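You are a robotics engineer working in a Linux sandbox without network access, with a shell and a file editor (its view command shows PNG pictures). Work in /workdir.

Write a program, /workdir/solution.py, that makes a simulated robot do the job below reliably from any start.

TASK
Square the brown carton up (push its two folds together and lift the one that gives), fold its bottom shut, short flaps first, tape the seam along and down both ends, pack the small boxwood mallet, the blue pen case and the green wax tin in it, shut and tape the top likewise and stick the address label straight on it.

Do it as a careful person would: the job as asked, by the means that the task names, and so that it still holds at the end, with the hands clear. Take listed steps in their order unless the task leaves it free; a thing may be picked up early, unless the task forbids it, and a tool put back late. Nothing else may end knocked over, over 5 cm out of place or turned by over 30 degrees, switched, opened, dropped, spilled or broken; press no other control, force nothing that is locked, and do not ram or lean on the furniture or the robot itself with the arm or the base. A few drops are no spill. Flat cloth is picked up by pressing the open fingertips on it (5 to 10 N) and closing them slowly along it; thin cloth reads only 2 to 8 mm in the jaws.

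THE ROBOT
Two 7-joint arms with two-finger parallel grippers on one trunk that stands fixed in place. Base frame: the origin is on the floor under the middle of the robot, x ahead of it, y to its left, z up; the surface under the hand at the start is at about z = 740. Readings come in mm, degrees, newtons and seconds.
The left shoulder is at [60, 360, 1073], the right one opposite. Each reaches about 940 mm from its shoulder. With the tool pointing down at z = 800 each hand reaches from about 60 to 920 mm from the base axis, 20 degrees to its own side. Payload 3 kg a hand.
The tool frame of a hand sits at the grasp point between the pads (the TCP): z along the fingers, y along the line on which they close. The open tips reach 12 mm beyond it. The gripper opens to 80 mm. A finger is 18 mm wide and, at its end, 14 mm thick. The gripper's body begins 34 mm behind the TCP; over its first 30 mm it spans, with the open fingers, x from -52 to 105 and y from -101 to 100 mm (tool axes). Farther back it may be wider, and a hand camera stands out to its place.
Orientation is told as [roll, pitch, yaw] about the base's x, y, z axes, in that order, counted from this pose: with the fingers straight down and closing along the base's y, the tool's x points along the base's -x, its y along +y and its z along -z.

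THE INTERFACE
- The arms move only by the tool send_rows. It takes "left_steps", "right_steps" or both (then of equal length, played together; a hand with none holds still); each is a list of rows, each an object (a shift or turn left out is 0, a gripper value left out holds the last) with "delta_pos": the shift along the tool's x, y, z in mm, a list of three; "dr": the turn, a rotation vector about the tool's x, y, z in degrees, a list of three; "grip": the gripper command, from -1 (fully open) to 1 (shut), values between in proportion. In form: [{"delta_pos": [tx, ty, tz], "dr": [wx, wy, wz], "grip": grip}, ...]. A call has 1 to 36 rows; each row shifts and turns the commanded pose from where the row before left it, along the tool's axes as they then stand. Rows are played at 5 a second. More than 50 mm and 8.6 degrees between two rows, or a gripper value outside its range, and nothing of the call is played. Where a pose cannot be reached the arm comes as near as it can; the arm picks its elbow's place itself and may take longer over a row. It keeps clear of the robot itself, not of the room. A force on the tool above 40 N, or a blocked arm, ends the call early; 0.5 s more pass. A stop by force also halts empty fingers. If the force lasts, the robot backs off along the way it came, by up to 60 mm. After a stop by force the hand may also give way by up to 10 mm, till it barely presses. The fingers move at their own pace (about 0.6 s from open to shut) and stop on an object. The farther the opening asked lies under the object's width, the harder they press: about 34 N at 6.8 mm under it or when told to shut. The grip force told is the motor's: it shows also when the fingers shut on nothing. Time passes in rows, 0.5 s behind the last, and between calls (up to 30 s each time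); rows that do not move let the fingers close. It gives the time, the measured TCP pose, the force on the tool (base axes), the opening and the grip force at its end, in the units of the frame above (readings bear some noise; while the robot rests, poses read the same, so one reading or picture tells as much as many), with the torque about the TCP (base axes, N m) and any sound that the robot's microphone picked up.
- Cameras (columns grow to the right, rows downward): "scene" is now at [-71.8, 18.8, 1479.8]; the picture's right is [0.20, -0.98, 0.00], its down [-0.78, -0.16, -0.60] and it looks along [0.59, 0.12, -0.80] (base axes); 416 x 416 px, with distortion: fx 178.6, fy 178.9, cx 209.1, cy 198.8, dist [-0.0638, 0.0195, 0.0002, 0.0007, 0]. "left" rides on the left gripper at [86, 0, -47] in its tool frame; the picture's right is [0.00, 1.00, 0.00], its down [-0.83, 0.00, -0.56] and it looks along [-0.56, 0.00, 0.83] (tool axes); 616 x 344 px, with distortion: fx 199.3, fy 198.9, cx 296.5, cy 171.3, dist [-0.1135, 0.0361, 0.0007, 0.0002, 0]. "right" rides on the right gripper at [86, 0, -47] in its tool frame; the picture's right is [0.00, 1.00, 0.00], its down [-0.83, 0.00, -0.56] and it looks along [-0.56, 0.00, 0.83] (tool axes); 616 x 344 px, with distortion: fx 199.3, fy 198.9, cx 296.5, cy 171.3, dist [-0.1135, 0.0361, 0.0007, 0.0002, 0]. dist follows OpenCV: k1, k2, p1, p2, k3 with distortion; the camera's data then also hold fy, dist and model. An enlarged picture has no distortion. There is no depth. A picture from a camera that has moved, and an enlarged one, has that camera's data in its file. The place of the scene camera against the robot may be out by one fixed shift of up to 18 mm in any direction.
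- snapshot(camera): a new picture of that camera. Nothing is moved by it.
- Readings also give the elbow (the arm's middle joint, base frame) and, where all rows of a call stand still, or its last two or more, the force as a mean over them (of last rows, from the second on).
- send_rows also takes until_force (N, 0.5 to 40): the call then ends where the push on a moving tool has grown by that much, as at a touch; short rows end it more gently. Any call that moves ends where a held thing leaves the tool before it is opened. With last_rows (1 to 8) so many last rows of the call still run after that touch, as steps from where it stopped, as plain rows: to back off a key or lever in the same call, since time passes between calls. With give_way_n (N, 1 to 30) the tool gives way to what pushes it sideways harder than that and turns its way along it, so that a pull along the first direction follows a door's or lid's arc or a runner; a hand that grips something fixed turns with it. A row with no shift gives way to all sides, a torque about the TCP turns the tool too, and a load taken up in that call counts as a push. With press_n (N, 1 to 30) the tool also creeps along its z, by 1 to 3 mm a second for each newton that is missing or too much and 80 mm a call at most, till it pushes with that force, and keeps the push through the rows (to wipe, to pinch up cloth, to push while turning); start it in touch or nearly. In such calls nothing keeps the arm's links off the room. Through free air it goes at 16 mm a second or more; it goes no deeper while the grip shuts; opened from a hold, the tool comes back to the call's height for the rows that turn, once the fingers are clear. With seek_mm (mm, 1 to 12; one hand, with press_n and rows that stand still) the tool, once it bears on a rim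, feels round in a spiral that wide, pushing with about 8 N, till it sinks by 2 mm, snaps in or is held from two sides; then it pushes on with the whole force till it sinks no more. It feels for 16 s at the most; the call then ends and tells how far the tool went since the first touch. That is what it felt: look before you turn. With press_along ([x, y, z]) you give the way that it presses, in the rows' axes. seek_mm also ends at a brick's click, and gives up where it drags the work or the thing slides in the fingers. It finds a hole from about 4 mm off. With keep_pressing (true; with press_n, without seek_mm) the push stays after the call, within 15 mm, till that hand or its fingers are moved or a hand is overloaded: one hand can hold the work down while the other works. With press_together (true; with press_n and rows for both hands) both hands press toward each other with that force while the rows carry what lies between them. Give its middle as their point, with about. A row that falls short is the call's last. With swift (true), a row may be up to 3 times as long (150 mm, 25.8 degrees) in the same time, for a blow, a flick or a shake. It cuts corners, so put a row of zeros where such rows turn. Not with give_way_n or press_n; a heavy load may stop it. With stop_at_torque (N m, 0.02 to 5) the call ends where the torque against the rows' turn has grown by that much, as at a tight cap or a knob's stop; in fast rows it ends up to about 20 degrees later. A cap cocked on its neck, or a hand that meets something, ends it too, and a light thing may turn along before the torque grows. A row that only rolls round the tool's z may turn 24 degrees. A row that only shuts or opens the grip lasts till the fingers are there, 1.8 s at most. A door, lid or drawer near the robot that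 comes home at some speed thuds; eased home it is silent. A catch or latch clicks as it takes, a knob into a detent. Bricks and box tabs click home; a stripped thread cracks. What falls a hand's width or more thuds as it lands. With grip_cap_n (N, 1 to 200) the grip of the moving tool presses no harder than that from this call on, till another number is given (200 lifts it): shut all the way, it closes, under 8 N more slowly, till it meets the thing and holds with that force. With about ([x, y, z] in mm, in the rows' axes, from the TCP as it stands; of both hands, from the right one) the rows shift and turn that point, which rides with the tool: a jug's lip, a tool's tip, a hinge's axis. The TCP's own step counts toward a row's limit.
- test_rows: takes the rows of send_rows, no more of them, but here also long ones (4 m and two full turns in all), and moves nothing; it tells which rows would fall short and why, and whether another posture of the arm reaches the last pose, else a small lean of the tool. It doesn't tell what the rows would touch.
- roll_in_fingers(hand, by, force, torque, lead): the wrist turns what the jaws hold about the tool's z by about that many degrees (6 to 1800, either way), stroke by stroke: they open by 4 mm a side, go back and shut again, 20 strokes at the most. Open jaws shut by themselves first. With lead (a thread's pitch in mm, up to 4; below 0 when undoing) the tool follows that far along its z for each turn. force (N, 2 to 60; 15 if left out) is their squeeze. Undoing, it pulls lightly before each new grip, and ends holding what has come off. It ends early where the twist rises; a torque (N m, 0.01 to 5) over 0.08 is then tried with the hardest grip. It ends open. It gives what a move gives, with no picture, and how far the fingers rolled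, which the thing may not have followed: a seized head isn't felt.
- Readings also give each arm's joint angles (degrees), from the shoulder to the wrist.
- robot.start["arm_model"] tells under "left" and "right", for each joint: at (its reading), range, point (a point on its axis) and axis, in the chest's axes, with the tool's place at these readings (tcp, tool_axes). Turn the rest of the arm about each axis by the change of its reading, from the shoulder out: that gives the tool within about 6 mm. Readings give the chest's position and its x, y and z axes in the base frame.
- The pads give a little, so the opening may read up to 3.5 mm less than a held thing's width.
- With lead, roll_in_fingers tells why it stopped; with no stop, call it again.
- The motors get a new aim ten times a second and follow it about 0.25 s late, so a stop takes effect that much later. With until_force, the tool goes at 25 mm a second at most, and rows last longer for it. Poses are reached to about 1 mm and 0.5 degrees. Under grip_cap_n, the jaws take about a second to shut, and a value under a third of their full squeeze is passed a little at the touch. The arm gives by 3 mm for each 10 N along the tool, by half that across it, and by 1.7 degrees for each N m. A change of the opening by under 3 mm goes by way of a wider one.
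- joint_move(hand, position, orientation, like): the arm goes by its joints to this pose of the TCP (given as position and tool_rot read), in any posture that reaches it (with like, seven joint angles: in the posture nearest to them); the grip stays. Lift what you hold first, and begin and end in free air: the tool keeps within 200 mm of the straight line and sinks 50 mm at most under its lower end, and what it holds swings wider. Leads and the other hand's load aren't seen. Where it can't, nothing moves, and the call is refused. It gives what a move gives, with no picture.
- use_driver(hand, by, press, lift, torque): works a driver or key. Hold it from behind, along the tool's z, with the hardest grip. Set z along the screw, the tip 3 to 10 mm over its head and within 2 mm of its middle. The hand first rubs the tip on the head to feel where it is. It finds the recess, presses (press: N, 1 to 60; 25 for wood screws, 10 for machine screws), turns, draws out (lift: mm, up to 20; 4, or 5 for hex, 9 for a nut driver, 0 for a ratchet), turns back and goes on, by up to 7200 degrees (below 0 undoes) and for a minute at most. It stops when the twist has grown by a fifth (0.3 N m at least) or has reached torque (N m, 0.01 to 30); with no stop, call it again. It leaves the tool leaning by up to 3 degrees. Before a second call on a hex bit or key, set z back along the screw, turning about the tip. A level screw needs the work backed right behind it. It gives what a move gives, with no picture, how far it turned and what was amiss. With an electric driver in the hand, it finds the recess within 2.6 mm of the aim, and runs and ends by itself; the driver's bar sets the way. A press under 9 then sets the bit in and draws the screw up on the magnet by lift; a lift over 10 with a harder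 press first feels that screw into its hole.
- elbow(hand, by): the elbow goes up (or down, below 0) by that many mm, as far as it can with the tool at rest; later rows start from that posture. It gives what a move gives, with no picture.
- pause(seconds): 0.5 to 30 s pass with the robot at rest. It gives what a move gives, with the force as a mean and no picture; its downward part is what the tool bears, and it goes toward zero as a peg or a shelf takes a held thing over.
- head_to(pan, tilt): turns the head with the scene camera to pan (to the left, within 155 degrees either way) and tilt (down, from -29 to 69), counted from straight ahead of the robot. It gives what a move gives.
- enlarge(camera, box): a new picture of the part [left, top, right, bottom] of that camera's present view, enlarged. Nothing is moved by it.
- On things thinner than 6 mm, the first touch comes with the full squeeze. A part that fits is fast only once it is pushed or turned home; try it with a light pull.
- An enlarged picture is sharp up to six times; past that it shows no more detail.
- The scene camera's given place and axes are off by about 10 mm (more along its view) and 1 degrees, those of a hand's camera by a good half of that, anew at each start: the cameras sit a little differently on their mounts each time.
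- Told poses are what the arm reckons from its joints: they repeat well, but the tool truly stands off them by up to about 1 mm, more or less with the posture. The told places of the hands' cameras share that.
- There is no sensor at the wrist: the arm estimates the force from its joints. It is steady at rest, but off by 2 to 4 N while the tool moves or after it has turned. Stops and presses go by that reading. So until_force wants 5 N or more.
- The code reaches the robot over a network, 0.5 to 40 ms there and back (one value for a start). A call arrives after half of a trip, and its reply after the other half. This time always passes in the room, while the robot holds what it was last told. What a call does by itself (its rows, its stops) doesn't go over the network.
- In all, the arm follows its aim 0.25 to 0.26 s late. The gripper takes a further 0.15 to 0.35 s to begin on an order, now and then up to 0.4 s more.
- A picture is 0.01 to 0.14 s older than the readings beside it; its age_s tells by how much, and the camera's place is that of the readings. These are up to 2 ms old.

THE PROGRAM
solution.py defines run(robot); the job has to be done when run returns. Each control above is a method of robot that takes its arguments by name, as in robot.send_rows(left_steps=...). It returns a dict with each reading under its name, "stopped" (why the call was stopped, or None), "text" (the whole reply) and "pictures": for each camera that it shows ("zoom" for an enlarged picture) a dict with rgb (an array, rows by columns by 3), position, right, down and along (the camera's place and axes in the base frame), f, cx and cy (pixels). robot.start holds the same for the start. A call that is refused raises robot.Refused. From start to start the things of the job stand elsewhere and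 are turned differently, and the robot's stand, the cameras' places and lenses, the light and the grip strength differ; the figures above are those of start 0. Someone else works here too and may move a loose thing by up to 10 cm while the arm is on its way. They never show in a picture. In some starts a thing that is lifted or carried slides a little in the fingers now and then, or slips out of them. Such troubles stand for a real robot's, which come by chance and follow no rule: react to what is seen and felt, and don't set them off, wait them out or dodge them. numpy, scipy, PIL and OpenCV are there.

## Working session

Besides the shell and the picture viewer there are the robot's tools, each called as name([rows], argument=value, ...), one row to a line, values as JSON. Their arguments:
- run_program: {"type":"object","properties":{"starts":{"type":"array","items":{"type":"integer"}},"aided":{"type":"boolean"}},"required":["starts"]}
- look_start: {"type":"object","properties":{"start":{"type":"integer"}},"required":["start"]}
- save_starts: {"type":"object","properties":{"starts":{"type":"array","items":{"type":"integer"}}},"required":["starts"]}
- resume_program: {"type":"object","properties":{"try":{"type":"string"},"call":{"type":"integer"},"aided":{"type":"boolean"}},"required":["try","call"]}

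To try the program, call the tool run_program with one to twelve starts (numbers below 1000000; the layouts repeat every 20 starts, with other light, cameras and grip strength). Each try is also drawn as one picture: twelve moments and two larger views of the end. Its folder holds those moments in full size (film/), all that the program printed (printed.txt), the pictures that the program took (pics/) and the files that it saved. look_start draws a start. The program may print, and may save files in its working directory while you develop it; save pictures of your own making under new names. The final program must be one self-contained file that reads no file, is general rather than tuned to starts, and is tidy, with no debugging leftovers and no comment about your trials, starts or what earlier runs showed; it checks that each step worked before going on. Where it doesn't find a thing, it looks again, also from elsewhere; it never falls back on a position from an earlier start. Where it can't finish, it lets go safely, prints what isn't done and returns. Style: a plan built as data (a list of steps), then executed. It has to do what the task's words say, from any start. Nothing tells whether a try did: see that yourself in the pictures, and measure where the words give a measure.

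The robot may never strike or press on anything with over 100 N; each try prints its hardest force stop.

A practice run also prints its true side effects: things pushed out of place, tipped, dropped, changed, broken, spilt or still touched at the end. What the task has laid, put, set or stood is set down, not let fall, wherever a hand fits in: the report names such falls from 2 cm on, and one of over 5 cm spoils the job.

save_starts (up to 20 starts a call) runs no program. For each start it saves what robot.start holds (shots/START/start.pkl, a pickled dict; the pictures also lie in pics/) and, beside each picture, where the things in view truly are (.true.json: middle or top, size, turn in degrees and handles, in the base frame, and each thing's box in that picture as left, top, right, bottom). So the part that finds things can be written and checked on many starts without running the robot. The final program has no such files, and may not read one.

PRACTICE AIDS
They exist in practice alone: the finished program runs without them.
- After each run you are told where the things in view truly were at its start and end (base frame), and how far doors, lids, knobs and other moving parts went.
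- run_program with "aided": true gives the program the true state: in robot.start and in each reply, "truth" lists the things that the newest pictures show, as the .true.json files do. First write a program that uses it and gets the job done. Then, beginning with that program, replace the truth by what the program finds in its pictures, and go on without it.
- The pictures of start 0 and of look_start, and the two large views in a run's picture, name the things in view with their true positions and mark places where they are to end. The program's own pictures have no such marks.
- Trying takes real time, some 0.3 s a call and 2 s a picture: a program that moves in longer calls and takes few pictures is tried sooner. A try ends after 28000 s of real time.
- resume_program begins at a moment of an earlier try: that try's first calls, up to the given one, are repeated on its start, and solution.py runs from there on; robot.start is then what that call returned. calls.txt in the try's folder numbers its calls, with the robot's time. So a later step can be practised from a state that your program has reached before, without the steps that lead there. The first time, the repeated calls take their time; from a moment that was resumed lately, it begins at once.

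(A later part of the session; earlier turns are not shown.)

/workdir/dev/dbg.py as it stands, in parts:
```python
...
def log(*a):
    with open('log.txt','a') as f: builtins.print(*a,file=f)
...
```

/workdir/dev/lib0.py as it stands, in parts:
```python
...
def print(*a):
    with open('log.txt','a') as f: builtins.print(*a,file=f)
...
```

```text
truly, parts that move: brown carton back top flap turns from 90 (shut) to 0 (open) degrees: 0 at the start, -49.5 to 90.3 on the way, 90 at the end; brown carton front top flap turns from 90 (shut) to 0 (open) degrees: 0 at the start, -56 to 90.3 on the way, 90.2 at the end; brown carton left top flap turns from 90 (shut) to 0 (open) degrees: 0 at the start, 0 to 105.8 on the way, 89.9 at the end; brown carton back wall turns from 90 (shut) to 0 (open) degrees: 178 at the start, 45 to 178 on the way, 90.2 at the end; brown carton left wall turns from 90 (shut) to 0 (open) degrees: 2 at the start, 2 to 135 on the way, 89.8 at the end; brown carton back bottom flap turns from 90 (shut) to 0 (open) degrees: 0 at the start, -49.5 to 90.3 on the way, 90 at the end; brown carton left bottom flap turns from 90 (shut) to 0 (open) degrees: 0 at the start, 0 to 106.1 on the way, 89.7 at the end; brown carton front bottom flap turns from 90 (shut) to 0 (open) degrees: 0 at the start, -50.1 to 90.3 on the way, 90 at the end
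Trouble in 'pack the tin': it is no longer where it was seen

start 25: the program ran to its end; ended at 1887 s after 952 calls; force stops 0; side effects: none; picture: runs/083_start25/film.png
truly, at the start (base frame, mm): small boxwood mallet middle [375.0, 287.0, 765.0], turned 3.0 degrees; brown carton inside top [519.0, -35.0, 828.0], turned -106.0 degrees; blue pen case middle [613.0, 202.0, 752.0], turned 44.0 degrees; green wax tin middle [481.0, 263.0, 752.0], turned 55.0 degrees; address label middle [742.0, 199.0, 815.0], turned -77.0 degrees; brown carton back top flap middle [603.0, -237.0, 752.0], turned to 0.0 degrees (shut 90.0, open 0.0); leaflet middle [856.0, -317.0, 873.0], turned -93.0 degrees; brown carton front top flap middle [651.0, -74.0, 742.0], turned to 0.0 degrees (shut 90.0, open 0.0); brown carton left top flap middle [658.0, -39.0, 749.0], turned to 0.0 degrees (shut 90.0, open 0.0); label feeder middle [767.0, 205.0, 777.0], turned -77.0 degrees; brown carton back wall middle [513.0, -210.0, 752.0], turned to 178.0 degrees (shut 90.0, open 0.0); brown carton left wall middle [571.0, -14.0, 749.0], turned to 2.0 degrees (shut 90.0, open 0.0); brown carton left bottom flap middle [485.0, 12.0, 749.0], turned to 0.0 degrees (shut 90.0, open 0.0); brown carton back bottom flap middle [423.0, -184.0, 752.0], turned to 0.0 degrees (shut 90.0, open 0.0); brown carton front bottom flap middle [471.0, -21.0, 742.0], turned to 0.0 degrees (shut 90.0, open 0.0); blue tape gun middle [544.0, -445.0, 769.0], turned 21.0 degrees
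truly, at the end (base frame, mm): brown carton middle [538.0, 81.0, 792.0], turned 6.0 degrees; small boxwood mallet middle [525.0, 35.0, 778.0], turned -85.0 degrees; brown carton inside top [547.0, -5.0, 748.0], turned 6.0 degrees; blue pen case middle [562.0, 3.0, 755.0], turned 96.0 degrees; green wax tin middle [564.0, -19.0, 779.0], turned -48.0 degrees; address label middle [742.0, 199.0, 815.0], turned -77.0 degrees; blue tape gun middle [547.0, -443.0, 769.0], turned 21.0 degrees; brown carton back top flap middle [551.0, -49.0, 843.0], turned to 89.8 degrees (shut 90.0, open 0.0); brown carton front top flap middle [543.0, 38.0, 843.0], turned to 90.1 degrees (shut 90.0, open 0.0); brown carton back wall middle [556.0, -92.0, 792.0], turned to 89.9 degrees (shut 90.0, open 0.0); brown carton left top flap middle [469.0, -14.0, 839.0], turned to 89.9 degrees (shut 90.0, open 0.0)
truly, parts that move: brown carton back top flap turns from 90 (shut) to 0 (open) degrees: 0 at the start, -50.5 to 90.3 on the way, 89.8 at the end; brown carton front top flap turns from 90 (shut) to 0 (open) degrees: 0 at the start, -55.3 to 90.3 on the way, 90.1 at the end; brown carton left top flap turns from 90 (shut) to 0 (open) degrees: 0 at the start, 0 to 108.9 on the way, 89.9 at the end; brown carton back wall turns from 90 (shut) to 0 (open) degrees: 178 at the start, 45 to 178 on the way, 89.9 at the end; brown carton left wall turns from 90 (shut) to 0 (open) degrees: 2 at the start, 2 to 135 on the way, 90.1 at the end; brown carton left bottom flap turns from 90 (shut) to 0 (open) degrees: 0 at the start, 0 to 105.8 on the way, 89.7 at the end; brown carton back bottom flap turns from 90 (shut) to 0 (open) degrees: 0 at the start, -49.6 to 90.3 on the way, 90 at the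 end; brown carton front bottom flap turns from 90 (shut) to 0 (open) degrees: 0 at the start, -49.6 to 90.3 on the way, 90 at the end
Trouble in 'tape the bottom': the tape does not run along the whole seam and down the end
Trouble in 'tape the bottom': the tape does not run along the whole seam and down the end
Trouble in 'tape the top': the tape does not run along the whole seam and down the end
Trouble in 'tape the top': the tape does not run along the whole seam and down the end
Trouble in 'tape the top': the tape does not run along the whole seam and down the end
Trouble in 'tape the top': the tape does not run along the whole seam and down the end
Trouble in 'tape the top': the tape does not run along the whole seam and down the end
Trouble in 'tape the top': the tape does not run along the whole seam and down the end
Not done: tape the top; stick the label on

start 27: the program ran to its end; ended at 1098 s after 568 calls; force stops 0; side effects: none; picture: runs/083_start27/film.png
truly, at the start (base frame, mm): brown carton middle [377.0, 20.0, 742.0], turned -73.0 degrees; small boxwood mallet middle [348.0, 286.0, 765.0], turned 3.0 degrees; brown carton inside top [335.0, 7.0, 828.0], turned -73.0 degrees; blue pen case middle [566.0, 340.0, 752.0], turned -82.0 degrees; green wax tin middle [541.0, 202.0, 752.0], turned 66.0 degrees; address label middle [682.0, 224.0, 815.0], turned -101.0 degrees; brown carton back top flap middle [516.0, -115.0, 752.0], turned to 0.0 degrees (shut 90.0, open 0.0); brown carton front top flap middle [467.0, 48.0, 742.0], turned to 0.0 degrees (shut 90.0, open 0.0); brown carton left top flap middle [453.0, 80.0, 749.0], turned to 0.0 degrees (shut 90.0, open 0.0); brown carton back wall middle [426.0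, -142.0, 752.0], turned to 178.0 degrees (shut 90.0, open 0.0); label feeder middle [707.0, 219.0, 777.0], turned -101.0 degrees; leaflet middle [789.0, -287.0, 873.0], turned -90.0 degrees; brown carton left wall middle [367.0, 54.0, 749.0], turned to 2.0 degrees (shut 90.0, open 0.0); blue tape gun middle [512.0, -326.0, 769.0], turned 17.0 degrees; brown carton back bottom flap middle [337.0, -169.0, 752.0], turned to 0.0 degrees (shut 90.0, open 0.0)
truly, at the end (base frame, mm): brown carton middle [484.0, 108.0, 876.0], turned -172.0 degrees; small boxwood mallet middle [333.0, 365.0, 765.0], turned 3.0 degrees; brown carton inside top [495.0, 22.0, 921.0], turned -172.0 degrees; blue pen case middle [566.0, 340.0, 752.0], turned -82.0 degrees; green wax tin middle [500.0, 263.0, 752.0], turned 66.0 degrees; address label middle [682.0, 224.0, 815.0], turned -101.0 degrees; brown carton front bottom flap middle [490.0, 65.0, 927.0], turned to 90.2 degrees (shut 90.0, open 0.0); blue tape gun middle [513.0, -326.0, 769.0], turned 17.0 degrees; brown carton back wall middle [506.0, -65.0, 876.0], turned to 90.3 degrees (shut 90.0, open 0.0); brown carton back bottom flap middle [501.0, -22.0, 927.0], turned to 90.0 degrees (shut 90.0, open 0.0); brown carton right bottom flap middle [417.0, 11.0, 923.0], turned to 90.0 degrees (shut 90.0, open 0.0); brown carton front top flap middle [484.0, 108.0, 783.0], turned to -0.1 degrees (shut 90.0, open 0.0); brown carton right wall middle [374.0, 5.0, 876.0], turned to 89.7 degrees (shut 90.0, open 0.0); brown carton left wall middle [616.0, 38.0, 876.0], turned to 89.7 degrees (shut 90.0, open 0.0)
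truly, parts that move: brown carton back top flap turns from 90 (shut) to 0 (open) degrees: 0 at the start, -0.3 to 4.6 on the way, 1.6 at the end; brown carton front top flap turns from 90 (shut) to 0 (open) degrees: 0 at the start, -2.5 to 2 on the way, -0.1 at the end; brown carton left top flap turns from 90 (shut) to 0 (open) degrees: 0 at the start, 0 to 0 on the way, 0 at the end; brown carton back wall turns from 90 (shut) to 0 (open) degrees: 178 at the start, 45 to 178 on the way, 90.3 at the end; brown carton left wall turns from 90 (shut) to 0 (open) degrees: 2 at the start, 2 to 135 on the way, 89.7 at the end; brown carton back bottom flap turns from 90 (shut) to 0 (open) degrees: 0 at the start, -49.4 to 90.3 on the way, 90 at the end; brown carton front bottom flap turns from 90 (shut) to 0 (open) degrees: 0 at the start, -48.7 to 90.3 on the way, 90.2 at the end; brown carton left bottom flap turns from 90 (shut) to 0 (open) degrees: 0 at the start, 0 to 106.8 on the way, 90 at the end
Trouble in 'tape the bottom': the gun has slid in the fingers
Trouble in 'tape the bottom': the tape does not run along the whole seam and down the end
Trouble in 'tape the bottom': the tape does not run along the whole seam and down the end
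Trouble in 'tape the bottom': the tape does not run along the whole seam and down the end
Trouble in 'tape the bottom': the tape does not run along the whole seam and down the end
Trouble in 'tape the bottom': the tape does not run along the whole seam and down the end
Not done: tape the bottom; turn the carton upright; spread the long top flaps; pack the pen case; pack the tin; pack the mallet; fold the short top flaps; fold the long top flaps; tape the top; stick the label on

start 28: the program ran to its end; ended at 1630 s after 839 calls; force stops 0; side effects: none; picture: runs/083_start28/film.png
truly, at the start (base frame, mm): small boxwood mallet middle [288.0, 274.0, 765.0], turned -11.0 degrees; brown carton inside top [406.0, 73.0, 828.0], turned -114.0 degrees; blue pen case middle [469.0, 288.0, 752.0], turned -85.0 degrees; green wax tin middle [395.0, 316.0, 752.0], turned 95.0 degrees; address label middle [612.0, 318.0, 815.0], turned -120.0 degrees; brown carton back top flap middle [464.0, -138.0, 752.0], turned to 0.0 degrees (shut 90.0, open 0.0); brown carton front top flap middle [533.0, 17.0, 742.0], turned to 0.0 degrees (shut 90.0, open 0.0); brown carton back wall middle [378.0, -100.0, 752.0], turned to 178.0 degrees (shut 90.0, open 0.0); brown carton left top flap middle [543.0, 51.0, 749.0], turned to 0.0 degrees (shut 90.0, open 0.0); brown carton left wall middle [461.0, 87.0, 749.0], turned to 2.0 degrees (shut 90.0, open 0.0); brown carton back bottom flap middle [292.0, -62.0, 752.0], turned to 0.0 degrees (shut 90.0, open 0.0); brown carton front bottom flap middle [361.0, 93.0, 742.0], turned to 0.0 degrees (shut 90.0, open 0.0); brown carton left bottom flap middle [379.0, 124.0, 749.0], turned to 0.0 degrees (shut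 90.0, open 0.0); leaflet middle [725.0, -232.0, 873.0], turned -96.0 degrees; blue tape gun middle [423.0, -347.0, 769.0], turned 25.0 degrees; label feeder middle [635.0, 305.0, 777.0], turned -120.0 degrees
truly, at the end (base frame, mm): brown carton middle [473.0, 142.0, 792.0], turned -1.0 degrees; address label middle [471.0, 100.0, 845.0], turned -92.0 degrees; blue tape gun middle [426.0, -347.0, 769.0], turned 25.0 degrees; brown carton front top flap middle [473.0, 99.0, 843.0], turned to 90.2 degrees (shut 90.0, open 0.0); brown carton left top flap middle [393.0, 57.0, 839.0], turned to 89.9 degrees (shut 90.0, open 0.0); label feeder middle [634.0, 305.0, 777.0], turned -120.0 degrees; brown carton right top flap middle [551.0, 53.0, 839.0], turned to 89.9 degrees (shut 90.0, open 0.0); leaflet middle [725.0, -232.0, 873.0], turned -96.0 degrees; brown carton back top flap middle [471.0, 11.0, 843.0], turned to 89.9 degrees (shut 90.0, open 0.0); brown carton left wall middle [350.0, 57.0, 792.0], turned to 89.7 degrees (shut 90.0, open 0.0)
truly, parts that move: brown carton back top flap turns from 90 (shut) to 0 (open) degrees: 0 at the start, -50.2 to 90.3 on the way, 89.9 at the end; brown carton front top flap turns from 90 (shut) to 0 (open) degrees: 0 at the start, -54.9 to 90.3 on the way, 90.2 at the end; brown carton back wall turns from 90 (shut) to 0 (open) degrees: 178 at the start, 45 to 178 on the way, 90.3 at the end; brown carton left top flap turns from 90 (shut) to 0 (open) degrees: 0 at the start, 0 to 108.2 on the way, 89.9 at the end; brown carton left wall turns from 90 (shut) to 0 (open) degrees: 2 at the start, 2 to 135 on the way, 89.7 at the end; brown carton back bottom flap turns from 90 (shut) to 0 (open) degrees: 0 at the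 start, -49.7 to 90.3 on the way, 90 at the end; brown carton front bottom flap turns from 90 (shut) to 0 (open) degrees: 0 at the start, -49.8 to 90.3 on the way, 90 at the end; brown carton left bottom flap turns from 90 (shut) to 0 (open) degrees: 0 at the start, 0 to 107.8 on the way, 89.7 at the end
Trouble in 'make room': the fingers meet nothing
Trouble in 'tape the bottom': the tape does not run along the whole seam and down the end
Trouble in 'tape the bottom': the tape does not run along the whole seam and down the end
Trouble in 'tape the bottom': the tape does not run along the whole seam and down the end
Trouble in 'tape the bottom': stopped in row 7 (right hand): the held thing left the tool; the commanded pose is now the measured one
Trouble in 'tape the bottom': stopped in row 2 (right hand): the held thing left the tool; the commanded pose is now the measured one

start 29: the program ran to its end; ended at 996 s after 495 calls; force stops 0; side effects: none; picture: runs/083_start29/film.png
truly, at the start (base frame, mm): brown carton middle [556.0, -30.0, 742.0], turned -75.0 degrees; small boxwood mallet middle [493.0, 267.0, 765.0], turned 9.0 degrees; brown carton inside top [513.0, -42.0, 828.0], turned -75.0 degrees; blue pen case middle [651.0, 303.0, 752.0], turned -86.0 degrees; green wax tin middle [608.0, 169.0, 752.0], turned 84.0 degrees; address label middle [751.0, 279.0, 815.0], turned -61.0 degrees; brown carton left bottom flap middle [460.0, -20.0, 749.0], turned to 0.0 degrees (shut 90.0, open 0.0); brown carton front bottom flap middle [465.0, -55.0, 742.0], turned to 0.0 degrees (shut 90.0, open 0.0); brown carton left wall middle [547.0, 4.0, 749.0], turned to 2.0 degrees (shut 90.0, open 0.0); brown carton back bottom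 flap middle [510.0, -219.0, 752.0], turned to 0.0 degrees (shut 90.0, open 0.0); brown carton back wall middle [600.0, -194.0, 752.0], turned to 178.0 degrees (shut 90.0, open 0.0); brown carton left top flap middle [633.0, 27.0, 749.0], turned to 0.0 degrees (shut 90.0, open 0.0); brown carton front top flap middle [646.0, -6.0, 742.0], turned to 0.0 degrees (shut 90.0, open 0.0); brown carton back top flap middle [691.0, -170.0, 752.0], turned to 0.0 degrees (shut 90.0, open 0.0); label feeder middle [773.0, 291.0, 777.0], turned -61.0 degrees
truly, at the end (base frame, mm): brown carton middle [573.0, 85.0, 792.0], turned -1.0 degrees; address label middle [570.0, 41.0, 845.0], turned -92.0 degrees; brown carton back top flap middle [571.0, -46.0, 843.0], turned to 90.0 degrees (shut 90.0, open 0.0); brown carton front top flap middle [572.0, 42.0, 843.0], turned to 90.2 degrees (shut 90.0, open 0.0); brown carton back wall middle [570.0, -89.0, 792.0], turned to 90.1 degrees (shut 90.0, open 0.0)
truly, parts that move: brown carton left bottom flap turns from 90 (shut) to 0 (open) degrees: 0 at the start, 0 to 108.1 on the way, 89.7 at the end; brown carton front bottom flap turns from 90 (shut) to 0 (open) degrees: 0 at the start, -49.4 to 90.3 on the way, 90 at the end; brown carton left wall turns from 90 (shut) to 0 (open) degrees: 2 at the start, 2 to 135 on the way, 89.9 at the end; brown carton back bottom flap turns from 90 (shut) to 0 (open) degrees: 0 at the start, -49.6 to 90.3 on the way, 90 at the end; brown carton back wall turns from 90 (shut) to 0 (open) degrees: 178 at the start, 45 to 178 on the way, 90.1 at the end; brown carton left top flap turns from 90 (shut) to 0 (open) degrees: 0 at the start, 0 to 107.3 on the way, 89.9 at the end; brown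 carton front top flap turns from 90 (shut) to 0 (open) degrees: 0 at the start, -55.2 to 90.3 on the way, 90.2 at the end; brown carton back top flap turns from 90 (shut) to 0 (open) degrees: 0 at the start, -49.5 to 90.3 on the way, 90 at the end

start 31: the program ran to its end; ended at 1343 s after 705 calls; force stops 0; side effects: none; picture: runs/083_start31/film.png
truly, at the start (base frame, mm): brown carton middle [417.0, -1.0, 742.0], turned -81.0 degrees; small boxwood mallet middle [282.0, 280.0, 765.0], turned -1.0 degrees; brown carton inside top [373.0, -8.0, 828.0], turned -81.0 degrees; blue pen case middle [441.0, 261.0, 752.0], turned -120.0 degrees; green wax tin middle [628.0, 94.0, 752.0], turned 176.0 degrees; address label middle [563.0, 295.0, 815.0], turned -108.0 degrees; label feeder middle [587.0, 287.0, 777.0], turned -108.0 degrees; brown carton back top flap middle [536.0, -155.0, 752.0], turned to 0.0 degrees (shut 90.0, open 0.0); brown carton back wall middle [443.0, -169.0, 752.0], turned to 178.0 degrees (shut 90.0, open 0.0); brown carton front top flap middle [510.0, 13.0, 742.0], turned to 0.0 degrees (shut 90.0, open 0.0); brown carton left top flap middle [501.0, 47.0, 749.0], turned to 0.0 degrees (shut 90.0, open 0.0); brown carton left wall middle [412.0, 33.0, 749.0], turned to 2.0 degrees (shut 90.0, open 0.0); brown carton back bottom flap middle [350.0, -183.0, 752.0], turned to 0.0 degrees (shut 90.0, open 0.0); brown carton front bottom flap middle [325.0, -16.0, 742.0], turned to 0.0 degrees (shut 90.0, open 0.0); brown carton left bottom flap middle [323.0, 20.0, 749.0], turned to 0.0 degrees (shut 90.0, open 0.0); leaflet middle [782.0, -177.0, 873.0], turned -85.0 degrees
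truly, at the end (base frame, mm): brown carton middle [473.0, 140.0, 792.0], turned -2.0 degrees; address label middle [473.0, 97.0, 845.0], turned -92.0 degrees; blue tape gun middle [483.0, -400.0, 769.0], turned 15.0 degrees; brown carton front top flap middle [472.0, 97.0, 843.0], turned to 90.2 degrees (shut 90.0, open 0.0); label feeder middle [587.0, 287.0, 777.0], turned -108.0 degrees; brown carton left top flap middle [392.0, 56.0, 839.0], turned to 89.9 degrees (shut 90.0, open 0.0); brown carton right top flap middle [549.0, 51.0, 839.0], turned to 89.9 degrees (shut 90.0, open 0.0); brown carton back top flap middle [469.0, 10.0, 843.0], turned to 90.0 degrees (shut 90.0, open 0.0); brown carton left wall middle [348.0, 58.0, 792.0], turned to 89.9 degrees (shut 90.0, open 0.0)
truly, parts that move: brown carton back top flap turns from 90 (shut) to 0 (open) degrees: 0 at the start, -49.9 to 90.3 on the way, 90 at the end; brown carton back wall turns from 90 (shut) to 0 (open) degrees: 178 at the start, 45 to 178 on the way, 90.1 at the end; brown carton front top flap turns from 90 (shut) to 0 (open) degrees: 0 at the start, -53.5 to 90.3 on the way, 90.2 at the end; brown carton left top flap turns from 90 (shut) to 0 (open) degrees: 0 at the start, 0 to 104.9 on the way, 89.9 at the end; brown carton left wall turns from 90 (shut) to 0 (open) degrees: 2 at the start, 2 to 135 on the way, 89.9 at the end; brown carton back bottom flap turns from 90 (shut) to 0 (open) degrees: 0 at the start, -49.8 to 90.3 on the way, 90 at the end; brown carton front bottom flap turns from 90 (shut) to 0 (open) degrees: 0 at the start, -49.9 to 90.3 on the way, 90 at the end; brown carton left bottom flap turns from 90 (shut) to 0 (open) degrees: 0 at the start, 0 to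 106.2 on the way, 89.7 at the end
Trouble in 'tape the bottom': the gun has slid in the fingers
Trouble in 'tape the bottom': the gun has slid in the fingers
Trouble in 'tape the bottom': the gun has slid in the fingers
Trouble in 'tape the bottom': the gun has slid in the fingers
Trouble in 'tape the top': stopped in row 8 (right hand): the held thing left the tool; the commanded pose is now the measured one
Trouble in 'tape the top': stopped in row 20 (right hand): the held thing left the tool; the commanded pose is now the measured one

start 33: the program ran to its end; ended at 1010 s after 504 calls; force stops 0; side effects: none; picture: runs/083_start33/film.png
truly, at the start (base frame, mm): brown carton middle [410.0, -5.0, 742.0], turned -90.0 degrees; small boxwood mallet middle [299.0, 252.0, 765.0], turned 0.0 degrees; brown carton inside top [365.0, -5.0, 828.0], turned -90.0 degrees; blue pen case middle [440.0, 347.0, 752.0], turned 157.0 degrees; green wax tin middle [459.0, 177.0, 752.0], turned 18.0 degrees; address label middle [570.0, 235.0, 815.0], turned -90.0 degrees; brown carton left top flap middle [500.0, 30.0, 749.0], turned to 0.0 degrees (shut 90.0, open 0.0); brown carton front top flap middle [504.0, -5.0, 742.0], turned to 0.0 degrees (shut 90.0, open 0.0); brown carton back top flap middle [504.0, -175.0, 752.0], turned to 0.0 degrees (shut 90.0, open 0.0); brown carton left wall middle [410.0, 30.0, 749.0], turned to 2.0 degrees (shut 90.0, open 0.0); brown carton back wall middle [410.0, -175.0, 752.0], turned to 178.0 degrees (shut 90.0, open 0.0); label feeder middle [596.0, 235.0, 777.0], turned -90.0 degrees; brown carton left bottom flap middle [320.0, 30.0, 749.0], turned to 0.0 degrees (shut 90.0, open 0.0); brown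 carton front bottom flap middle [316.0, -5.0, 742.0], turned to 0.0 degrees (shut 90.0, open 0.0); brown carton back bottom flap middle [316.0, -175.0, 752.0], turned to 0.0 degrees (shut 90.0, open 0.0); leaflet middle [809.0, -290.0, 873.0], turned -90.0 degrees
truly, at the end (base frame, mm): brown carton middle [528.0, 72.0, 792.0], turned -1.0 degrees; address label middle [528.0, 29.0, 845.0], turned -91.0 degrees; blue tape gun middle [422.0, -414.0, 769.0], turned 10.0 degrees; label feeder middle [596.0, 235.0, 777.0], turned -90.0 degrees; brown carton back top flap middle [527.0, -58.0, 843.0], turned to 89.7 degrees (shut 90.0, open 0.0); brown carton back wall middle [527.0, -101.0, 792.0], turned to 90.2 degrees (shut 90.0, open 0.0); brown carton front top flap middle [528.0, 29.0, 843.0], turned to 90.2 degrees (shut 90.0, open 0.0); brown carton left top flap middle [449.0, -13.0, 839.0], turned to 89.9 degrees (shut 90.0, open 0.0)
truly, parts that move: brown carton left top flap turns from 90 (shut) to 0 (open) degrees: 0 at the start, 0 to 108 on the way, 89.9 at the end; brown carton front top flap turns from 90 (shut) to 0 (open) degrees: 0 at the start, -54.7 to 90.3 on the way, 90.2 at the end; brown carton back top flap turns from 90 (shut) to 0 (open) degrees: 0 at the start, -50.3 to 90.3 on the way, 89.7 at the end; brown carton left wall turns from 90 (shut) to 0 (open) degrees: 2 at the start, 2 to 135 on the way, 89.8 at the end; brown carton back wall turns from 90 (shut) to 0 (open) degrees: 178 at the start, 45 to 178 on the way, 90.2 at the end; brown carton left bottom flap turns from 90 (shut) to 0 (open) degrees: 0 at the start, 0 to 108 on the way, 89.7 at the end; brown carton front bottom flap turns from 90 (shut) to 0 (open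) degrees: 0 at the start, -49.6 to 90.3 on the way, 90 at the end; brown carton back bottom flap turns from 90 (shut) to 0 (open) degrees: 0 at the start, -49.4 to 90.3 on the way, 90 at the end

start 34: the program ran to its end; ended at 1014 s after 513 calls; force stops 0; side effects: none; picture: runs/083_start34/film.png
truly, at the start (base frame, mm): small boxwood mallet middle [499.0, 252.0, 765.0], turned 0.0 degrees; brown carton inside top [565.0, -5.0, 828.0], turned -90.0 degrees; blue pen case middle [633.0, 305.0, 752.0], turned -24.0 degrees; green wax tin middle [627.0, 183.0, 752.0], turned -29.0 degrees; address label middle [770.0, 235.0, 815.0], turned -90.0 degrees; brown carton back wall middle [610.0, -175.0, 752.0], turned to 178.0 degrees (shut 90.0, open 0.0); brown carton back top flap middle [704.0, -175.0, 752.0], turned to 0.0 degrees (shut 90.0, open 0.0); brown carton back bottom flap middle [516.0, -175.0, 752.0], turned to 0.0 degrees (shut 90.0, open 0.0); brown carton front top flap middle [704.0, -5.0, 742.0], turned to 0.0 degrees (shut 90.0, open 0.0); brown carton left wall middle [610.0, 30.0, 749.0], turned to 2.0 degrees (shut 90.0, open 0.0); brown carton left top flap middle [700.0, 30.0, 749.0], turned to 0.0 degrees (shut 90.0, open 0.0); brown carton front bottom flap middle [516.0, -5.0, 742.0], turned to 0.0 degrees (shut 90.0, open 0.0); brown carton left bottom flap middle [520.0, 30.0, 749.0], turned to 0.0 degrees (shut 90.0, open 0.0); blue tape gun middle [619.0, -416.0, 769.0], turned 10.0 degrees; label feeder middle [796.0, 235.0, 777.0], turned -90.0 degrees
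truly, at the end (base frame, mm): brown carton middle [568.0, 84.0, 792.0], turned -1.0 degrees; address label middle [573.0, 42.0, 845.0], turned -91.0 degrees; blue tape gun middle [617.0, -416.0, 769.0], turned 10.0 degrees; brown carton back top flap middle [567.0, -46.0, 843.0], turned to 89.9 degrees (shut 90.0, open 0.0); brown carton front top flap middle [568.0, 41.0, 843.0], turned to 90.2 degrees (shut 90.0, open 0.0); brown carton back wall middle [566.0, -89.0, 792.0], turned to 90.1 degrees (shut 90.0, open 0.0)
truly, parts that move: brown carton back wall turns from 90 (shut) to 0 (open) degrees: 178 at the start, 45 to 178 on the way, 90.1 at the end; brown carton back top flap turns from 90 (shut) to 0 (open) degrees: 0 at the start, -49.9 to 90.3 on the way, 89.9 at the end; brown carton back bottom flap turns from 90 (shut) to 0 (open) degrees: 0 at the start, -49.2 to 90.3 on the way, 90 at the end; brown carton front top flap turns from 90 (shut) to 0 (open) degrees: 0 at the start, -55.2 to 90.3 on the way, 90.2 at the end; brown carton left wall turns from 90 (shut) to 0 (open) degrees: 2 at the start, 2 to 135 on the way, 89.9 at the end; brown carton left top flap turns from 90 (shut) to 0 (open) degrees: 0 at the start, 0 to 107.4 on the way, 89.9 at the end; brown carton front bottom flap turns from 90 (shut) to 0 (open) degrees: 0 at the start, -49.7 to 90.3 on the way, 90 at the end; brown carton left bottom flap turns from 90 (shut) to 0 (open) degrees: 0 at the start, 0 to 108.6 on the way, 89.7 at the end

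start 36: the program ran to its end; ended at 997 s after 500 calls; force stops 0; side effects: none; picture: runs/083_start36/film.png
truly, at the start (base frame, mm): brown carton middle [410.0, -16.0, 742.0], turned -82.0 degrees; small boxwood mallet middle [403.0, 283.0, 765.0], turned 1.0 degrees; brown carton inside top [366.0, -22.0, 828.0], turned -82.0 degrees; blue pen case middle [633.0, 259.0, 752.0], turned -95.0 degrees; green wax tin middle [624.0, 106.0, 752.0], turned -59.0 degrees; address label middle [720.0, 212.0, 815.0], turned -89.0 degrees; brown carton left wall middle [405.0, 19.0, 749.0], turned to 2.0 degrees (shut 90.0, open 0.0); brown carton left bottom flap middle [316.0, 6.0, 749.0], turned to 0.0 degrees (shut 90.0, open 0.0); brown carton front bottom flap middle [317.0, -29.0, 742.0], turned to 0.0 degrees (shut 90.0, open 0.0); brown carton left top flap middle [494.0, 31.0, 749.0], turned to 0.0 degrees (shut 90.0, open 0.0); brown carton front top flap middle [503.0, -3.0, 742.0], turned to 0.0 degrees (shut 90.0, open 0.0); brown carton back wall middle [434.0, -184.0, 752.0], turned to 178.0 degrees (shut 90.0, open 0.0); brown carton back bottom flap middle [341.0, -197.0, 752.0], turned to 0.0 degrees (shut 90.0, open 0.0); brown carton back top flap middle [527.0, -171.0, 752.0], turned to 0.0 degrees (shut 90.0, open 0.0); label feeder middle [746.0, 212.0, 777.0], turned -89.0 degrees
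truly, at the end (base frame, mm): brown carton middle [548.0, 52.0, 792.0], turned 7.0 degrees; address label middle [551.0, 7.0, 845.0], turned -84.0 degrees; blue tape gun middle [562.0, -393.0, 769.0], turned 12.0 degrees; brown carton back top flap middle [563.0, -78.0, 843.0], turned to 90.0 degrees (shut 90.0, open 0.0); brown carton left top flap middle [480.0, -44.0, 839.0], turned to 89.9 degrees (shut 90.0, open 0.0); brown carton back wall middle [569.0, -121.0, 792.0], turned to 90.0 degrees (shut 90.0, open 0.0); brown carton left wall middle [437.0, -50.0, 792.0], turned to 90.0 degrees (shut 90.0, open 0.0)
truly, parts that move: brown carton left wall turns from 90 (shut) to 0 (open) degrees: 2 at the start, 2 to 135 on the way, 90 at the end; brown carton left bottom flap turns from 90 (shut) to 0 (open) degrees: 0 at the start, 0 to 106 on the way, 89.7 at the end; brown carton front bottom flap turns from 90 (shut) to 0 (open) degrees: 0 at the start, -49.9 to 90.3 on the way, 90 at the end; brown carton left top flap turns from 90 (shut) to 0 (open) degrees: 0 at the start, 0 to 107.3 on the way, 89.9 at the end; brown carton front top flap turns from 90 (shut) to 0 (open) degrees: 0 at the start, -55 to 90.3 on the way, 90.2 at the end; brown carton back wall turns from 90 (shut) to 0 (open) degrees: 178 at the start, 45 to 178 on the way, 90 at the end; brown carton back bottom flap turns from 90 (shut) to 0 (open) degrees: 0 at the start, -50.3 to 90.3 on the way, 90 at the end; brown carton back top flap turns from 90 (shut) to 0 (open) degrees: 0 at the start, -50.5 to 90.3 on the way, 90 at the end
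Trouble in 'pack the tin': stopped in row 1 (left hand): the arm was blocked (forearm on something outside); the commanded pose is now the measured one

start 38: the program ran to its end; ended at 1047 s after 549 calls; force stops 0; side effects: none; picture: runs/083_start38/film.png
truly, at the start (base frame, mm): brown carton middle [395.0, 67.0, 742.0], turned -69.0 degrees; small boxwood mallet middle [358.0, 316.0, 765.0], turned -1.0 degrees; brown carton inside top [354.0, 51.0, 828.0], turned -69.0 degrees; blue pen case middle [516.0, 366.0, 752.0], turned 171.0 degrees; green wax tin middle [466.0, 282.0, 752.0], turned 22.0 degrees; address label middle [656.0, 322.0, 815.0], turned -95.0 degrees; brown carton back top flap middle [544.0, -57.0, 752.0], turned to 0.0 degrees (shut 90.0, open 0.0); brown carton back wall middle [457.0, -91.0, 752.0], turned to 178.0 degrees (shut 90.0, open 0.0); brown carton front top flap middle [483.0, 101.0, 742.0], turned to 0.0 degrees (shut 90.0, open 0.0); brown carton left top flap middle [467.0, 132.0, 749.0], turned to 0.0 degrees (shut 90.0, open 0.0); brown carton back bottom flap middle [369.0, -125.0, 752.0], turned to 0.0 degrees (shut 90.0, open 0.0); label feeder middle [682.0, 320.0, 777.0], turned -95.0 degrees; brown carton left wall middle [383.0, 100.0, 749.0], turned to 2.0 degrees (shut 90.0, open 0.0); brown carton front bottom flap middle [308.0, 33.0, 742.0], turned to 0.0 degrees (shut 90.0, open 0.0); blue tape gun middle [564.0, -318.0, 769.0], turned 12.0 degrees; brown carton left bottom flap middle [299.0, 67.0, 749.0], turned to 0.0 degrees (shut 90.0, open 0.0)
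truly, at the end (base frame, mm): brown carton middle [545.0, 100.0, 792.0], turned -2.0 degrees; address label middle [546.0, 56.0, 845.0], turned -92.0 degrees; blue tape gun middle [565.0, -317.0, 769.0], turned 12.0 degrees; brown carton front top flap middle [544.0, 57.0, 843.0], turned to 90.2 degrees (shut 90.0, open 0.0); label feeder middle [682.0, 320.0, 777.0], turned -95.0 degrees; brown carton back top flap middle [542.0, -31.0, 843.0], turned to 89.9 degrees (shut 90.0, open 0.0); brown carton left top flap middle [464.0, 15.0, 839.0], turned to 89.9 degrees (shut 90.0, open 0.0); brown carton back wall middle [540.0, -74.0, 792.0], turned to 90.1 degrees (shut 90.0, open 0.0)
truly, parts that move: brown carton back top flap turns from 90 (shut) to 0 (open) degrees: 0 at the start, -50.3 to 90.3 on the way, 89.9 at the end; brown carton back wall turns from 90 (shut) to 0 (open) degrees: 178 at the start, 45 to 178 on the way, 90.1 at the end; brown carton front top flap turns from 90 (shut) to 0 (open) degrees: 0 at the start, -55.9 to 90.3 on the way, 90.2 at the end; brown carton left top flap turns from 90 (shut) to 0 (open) degrees: 0 at the start, 0 to 107.9 on the way, 89.9 at the end; brown carton back bottom flap turns from 90 (shut) to 0 (open) degrees: 0 at the start, -50.4 to 90.3 on the way, 90 at the end; brown carton left wall turns from 90 (shut) to 0 (open) degrees: 2 at the start, 2 to 135 on the way, 89.9 at the end; brown carton front bottom flap turns from 90 (shut) to 0 (open) degrees: 0 at the start, -49.5 to 90.3 on the way, 90 at the end; brown carton left bottom flap turns from 90 (shut) to 0 (open) degrees: 0 at the start, 0 to 106.6 on the way, 89.7 at the end
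Trouble in 'tape the bottom': stopped in row 7 (right hand): the held thing left the tool; the commanded pose is now the measured one
Trouble in 'pack the pen case': it is no longer where it was seen
Trouble in 'pack the pen case': stopped in row 7 (left hand): the held thing left the tool; the commanded pose is now the measured one
```

```bash
cd /workdir; dev/sum 083 '  near|  handle' | sed 's/: /:/' | awk -F: '{a[$1]=a[$1]" |"$2} END{for(k in a) print k,a[k]}' | sed "s/handle //g;s/near //g;s/'//g" | sort -n | cut -c1-330; for s in 25 27 28; do grep -B1 "FAIL.*does not run" runs/083_start$s/log.txt | grep "  tape" | sed 's/.*\], //' | tr '\n' ' ' | cut -c1-170; echo; done; for s in 25 27; do sed 's/ [a-z][a-z]:-\?[0-9]*//g;s/lF\[[^]]*\] //;s/ q\[[^]]*\]//' runs/083_start$s/log.txt | grep -m1 -B7 -A3 "  near" | cut -c1-100; done
```

```text
20  |[0,0,-1] |41 3 0 [rip]
21  |[0,0,1] |26 3 0 [rip] |[-1,0,2] |26 3 0 [rip]
22  |[1,0,-4] |41 3 0 [rip] |[0,2,-1] |35 3 0 [rip]
25  |[0,1,-5] |32 9 11 [] |[2,2,-2] |32 9 0 [rip] |[2,2,-2] |29 9 11 [] |[0,0,-5] |29 9 11 [] |[1,2,-2] |29 9 11 [] |[0,0,-2] |29 9 11 [] |[2,1,1] |29 9 11 [] |[0,0,0] |29 9 11 []
27  |[-7,-16,-54] |[2,0,-5] |41 9 5 [rip] |[2,1,-5] |41 9 5 [rip] |[11,5,-9] |41 9 2 [rip] |[1,1,-8] |41 9 2 [rip] |[0,0,0] |41 9 8 [rip]
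28  |[4,2,2] |41 9 2 [rip] |[7,4,9] |41 9 5 [rip] |[6,3,6] |41 9 5 [rip] |[4,2,2] |41 9 2 [rip] |[0,0,0] |41 9 2 [rip] |[6,3,7] |35 9 0 [rip]
29  |[2,2,1] |26 3 0 [rip] |[1,0,2] |26 3 0 [rip]
31  |[1,10,7] |[0,11,4] |[1,9,3] |[0,10,4] |[2,7,5] |41 3 0 [rip] |[3,2,5] |38 3 0 [rip]
33  |[0,0,3] |41 9 2 [rip] |[2,1,-1] |38 9 2 [rip]
34  |[0,1,-2] |26 3 0 [rip] |[3,2,-4] |26 3 0 [rip]
36  |[0,0,2] |26 3 0 [rip] |[0,0,-1] |29 3 0 [rip]
38  |[-1,-1,-3] |26 3 0 [rip] |[0,2,0] |26 3 0 [rip]
[0.75, 0.74, 0.74, 0.74, -0.0]] [0.76, 0.74, 0.75, 0.76, 0.19]] [0.75, 0.75, 0.75, 0.76, 0.0]] [0.75, 0.74, 0.76, 0.76, -0.01]] [0.74, 0.74, 0.75, 0.76, 0.0]] [0.74, 0.76

[0.78, 0.77, 0.78, 0.77, 0.06]] [0.77, 0.76, 0.78, 0.78, 0.07]] [0.77, 0.76, 0.78, 0.78, 0.08]] [0.78, 0.77, 0.77, 0.77, 0.08]] [0.77, 0.77, 0.78, 0.78, 0.07]] 

[0.77, 0.76, 0.76, 0.76, 0.03]] [0.77, 0.75, 0.76, 0.76, 0.03]] [0.76, 0.75, 0.76, 0.76, 0.03]] 

192 catch_tape t390 r[288,-43,1041] F[-4,3,-3] g22 C[532,80,876]y-173t90 
193 catch_tape t391 r[291,-42,1041] F[-4,2,-2] g23 SLID[-30,15,5] 
194 catch_tape t392 r[294,-43,1041] F[-4,2,-3] g23 
195 catch_tape t393 r[293,-42,1041] F[-4,2,-4] g24 
196 catch_tape t395 r[294,-43,1041] F[-3,3,-3] g25 SLID[-32,12,6] 
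197 catch_tape t396 r[294,-42,1041] F[-3,3,-4] g25 
198 catch_tape t398 r[294,-42,1041] F[-3,2,-3] g26 SLID[-32,9,5] 
  near 32 9 11 []
199 run_tape t400 r[296,-42,999] F[-2,3,-4] g26 
200 run_tape t405 r[323,-39,1026] F[0,2,-3] g26 
201 run_tape t406 r[334,-38,1033] F[-1,2,-3] g26 
235 run_tape t455 r[296,-7,1092] F[-4,-2,1] g22 C[483,108,876]y-173t90 heard: rip, rip, rip
236 run_tape t459 r[260,-12,1071] F[-3,-2,-4] g22 
237 catch_tape t461 r[256,-12,1056] F[-7,-2,-4] g22 
238 catch_tape t462 r[260,-11,1057] F[-8,-2,-4] g22 C[483,109,876]y-173t90 
239 catch_tape t463 r[263,-11,1058] F[-8,-2,-5] g23 SLID[-29,16,6] C[483,108,876]y-173t90 
240 catch_tape t464 r[263,-11,1057] F[-6,-1,-4] g23 
241 catch_tape t466 r[263,-11,1057] F[-7,-1,-5] g24 heard: rip
  near 41 9 5 ['rip']
242 run_tape t468 r[264,-11,1016] F[-5,-2,-4] g24 SLID[-31,13,5] C[483,109,876]y-173t90 
243 run_tape t471 r[272,-10,1024] F[-3,-2,-4] g24 
244 run_tape t473 r[282,-9,1032] F[-2,-1,-5] g24 
```

```bash
cd /workdir && cat > /tmp/q.py <<'E'
import json,sys,re,numpy as np
for d,k in [(f'083_start{s}',0) for s in (20,21,22,25,27,28,29,31,33,34,36,38)]+[('083_start25',1),('083_start25',2)]:
    R=[json.loads(l) for l in open(f'runs/{d}/replies.jsonl')]
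    L=open(f'runs/{d}/log.txt').read().splitlines()
    i=[i for i,l in enumerate(L) if l.startswith('  near')][k]; n=int(L[i-1].split()[0]); j=i-1
    while 'catch' in L[j]: j-=1
    n0=int(L[j].split()[0]); r0=R[n0-1]; seen=[l for l in L[:i] if 'seen box' in l][-1].split('err')[1]
    print(d[-2:],'grip',r0['right_finger_force'],L[i][6:],seen,'T0 %.2f'%r0['right_wrist_torque'][1],*['%.1f/%.2f/%.1f'%(r['right_wrist_force'][0]-r0['right_wrist_force'][0],r['right_wrist_torque'][1]-r0['right_wrist_torque'][1],r['right_finger_gap']) for r in R[n0:n+1]][:7])
E
python3 /tmp/q.py
```

```text
20 grip 35.8  41 3 0 ['rip']  [0.5,0.3,0.2] T0 0.38 -3.4/0.60/21.9 -5.3/0.62/21.9
21 grip 30.3  26 3 0 ['rip']  [-0.1,0.8,0.2] T0 0.28 -3.1/0.51/22.0 -3.1/0.39/22.3
22 grip 33.7  41 3 0 ['rip']  [0.3,1.1,-0.0] T0 0.05 -4.2/0.65/22.4 -4.6/0.75/22.4
25 grip 19.8  32 9 11 []  [0.3,-0.3,-0.4] T0 0.31 -4.2/0.48/22.4 -4.8/0.46/22.8 -4.5/0.46/23.2 -4.4/0.46/23.6 -3.3/0.41/24.8 -3.8/0.50/25.2 -3.3/0.48/25.6
27 grip 25.1  41 9 5 ['rip']  [0.0,0.8,0.3] T0 0.29 -3.8/0.38/21.8 -4.3/0.53/22.2 -4.3/0.57/22.6 -3.3/0.29/23.3 -3.9/0.39/24.1 -1.6/0.33/24.4
28 grip 26.6  41 9 2 ['rip']  [-0.3,-0.9,0.3] T0 0.10 -1.9/0.56/22.1 -1.9/0.49/22.4 -3.2/0.41/22.7 -0.9/0.63/23.4 -0.7/0.47/23.7
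29 grip 41.6  26 3 0 ['rip']  [-1.1,-0.3,-0.5] T0 0.34 -3.5/0.42/21.9 -3.3/0.39/21.9
31 grip 34.2  41 3 0 ['rip']  [-0.3,-1.8,0.4] T0 0.22 -2.5/0.47/22.0 -5.6/0.58/22.0
33 grip 21.4  41 9 2 ['rip']  [0.4,-0.0,0.3] T0 -0.37 -2.1/0.64/22.2 -3.5/0.57/22.6 -3.1/0.59/22.9 -3.6/0.60/23.3 -3.6/0.43/23.7
34 grip 31.1  26 3 0 ['rip']  [-1.3,-0.4,-0.3] T0 -0.16 -5.0/0.76/22.0 -4.9/0.60/22.0
36 grip 37.5  26 3 0 ['rip']  [0.0,-1.6,-1.1] T0 0.39 -5.9/0.80/22.0 -7.1/0.73/22.0
38 grip 44.8  26 3 0 ['rip']  [0.3,0.7,-0.2] T0 -0.18 -1.4/0.59/21.9 -3.0/0.62/21.9
25 grip 20.2  32 9 0 ['rip']  [-0.4,0.2,-0.9] T0 0.43 -3.2/0.21/22.4 -2.8/0.28/22.8 -3.3/0.28/23.2 -2.7/0.27/23.6
25 grip 19.9  29 9 11 []  [1.1,0.4,-0.0] T0 0.35 -3.1/0.31/22.0 -3.6/0.35/22.4 -4.6/0.34/22.8 -3.8/0.34/23.6 -3.7/0.42/24.4 -3.4/0.40/25.2 -3.4/0.33/25.6
```

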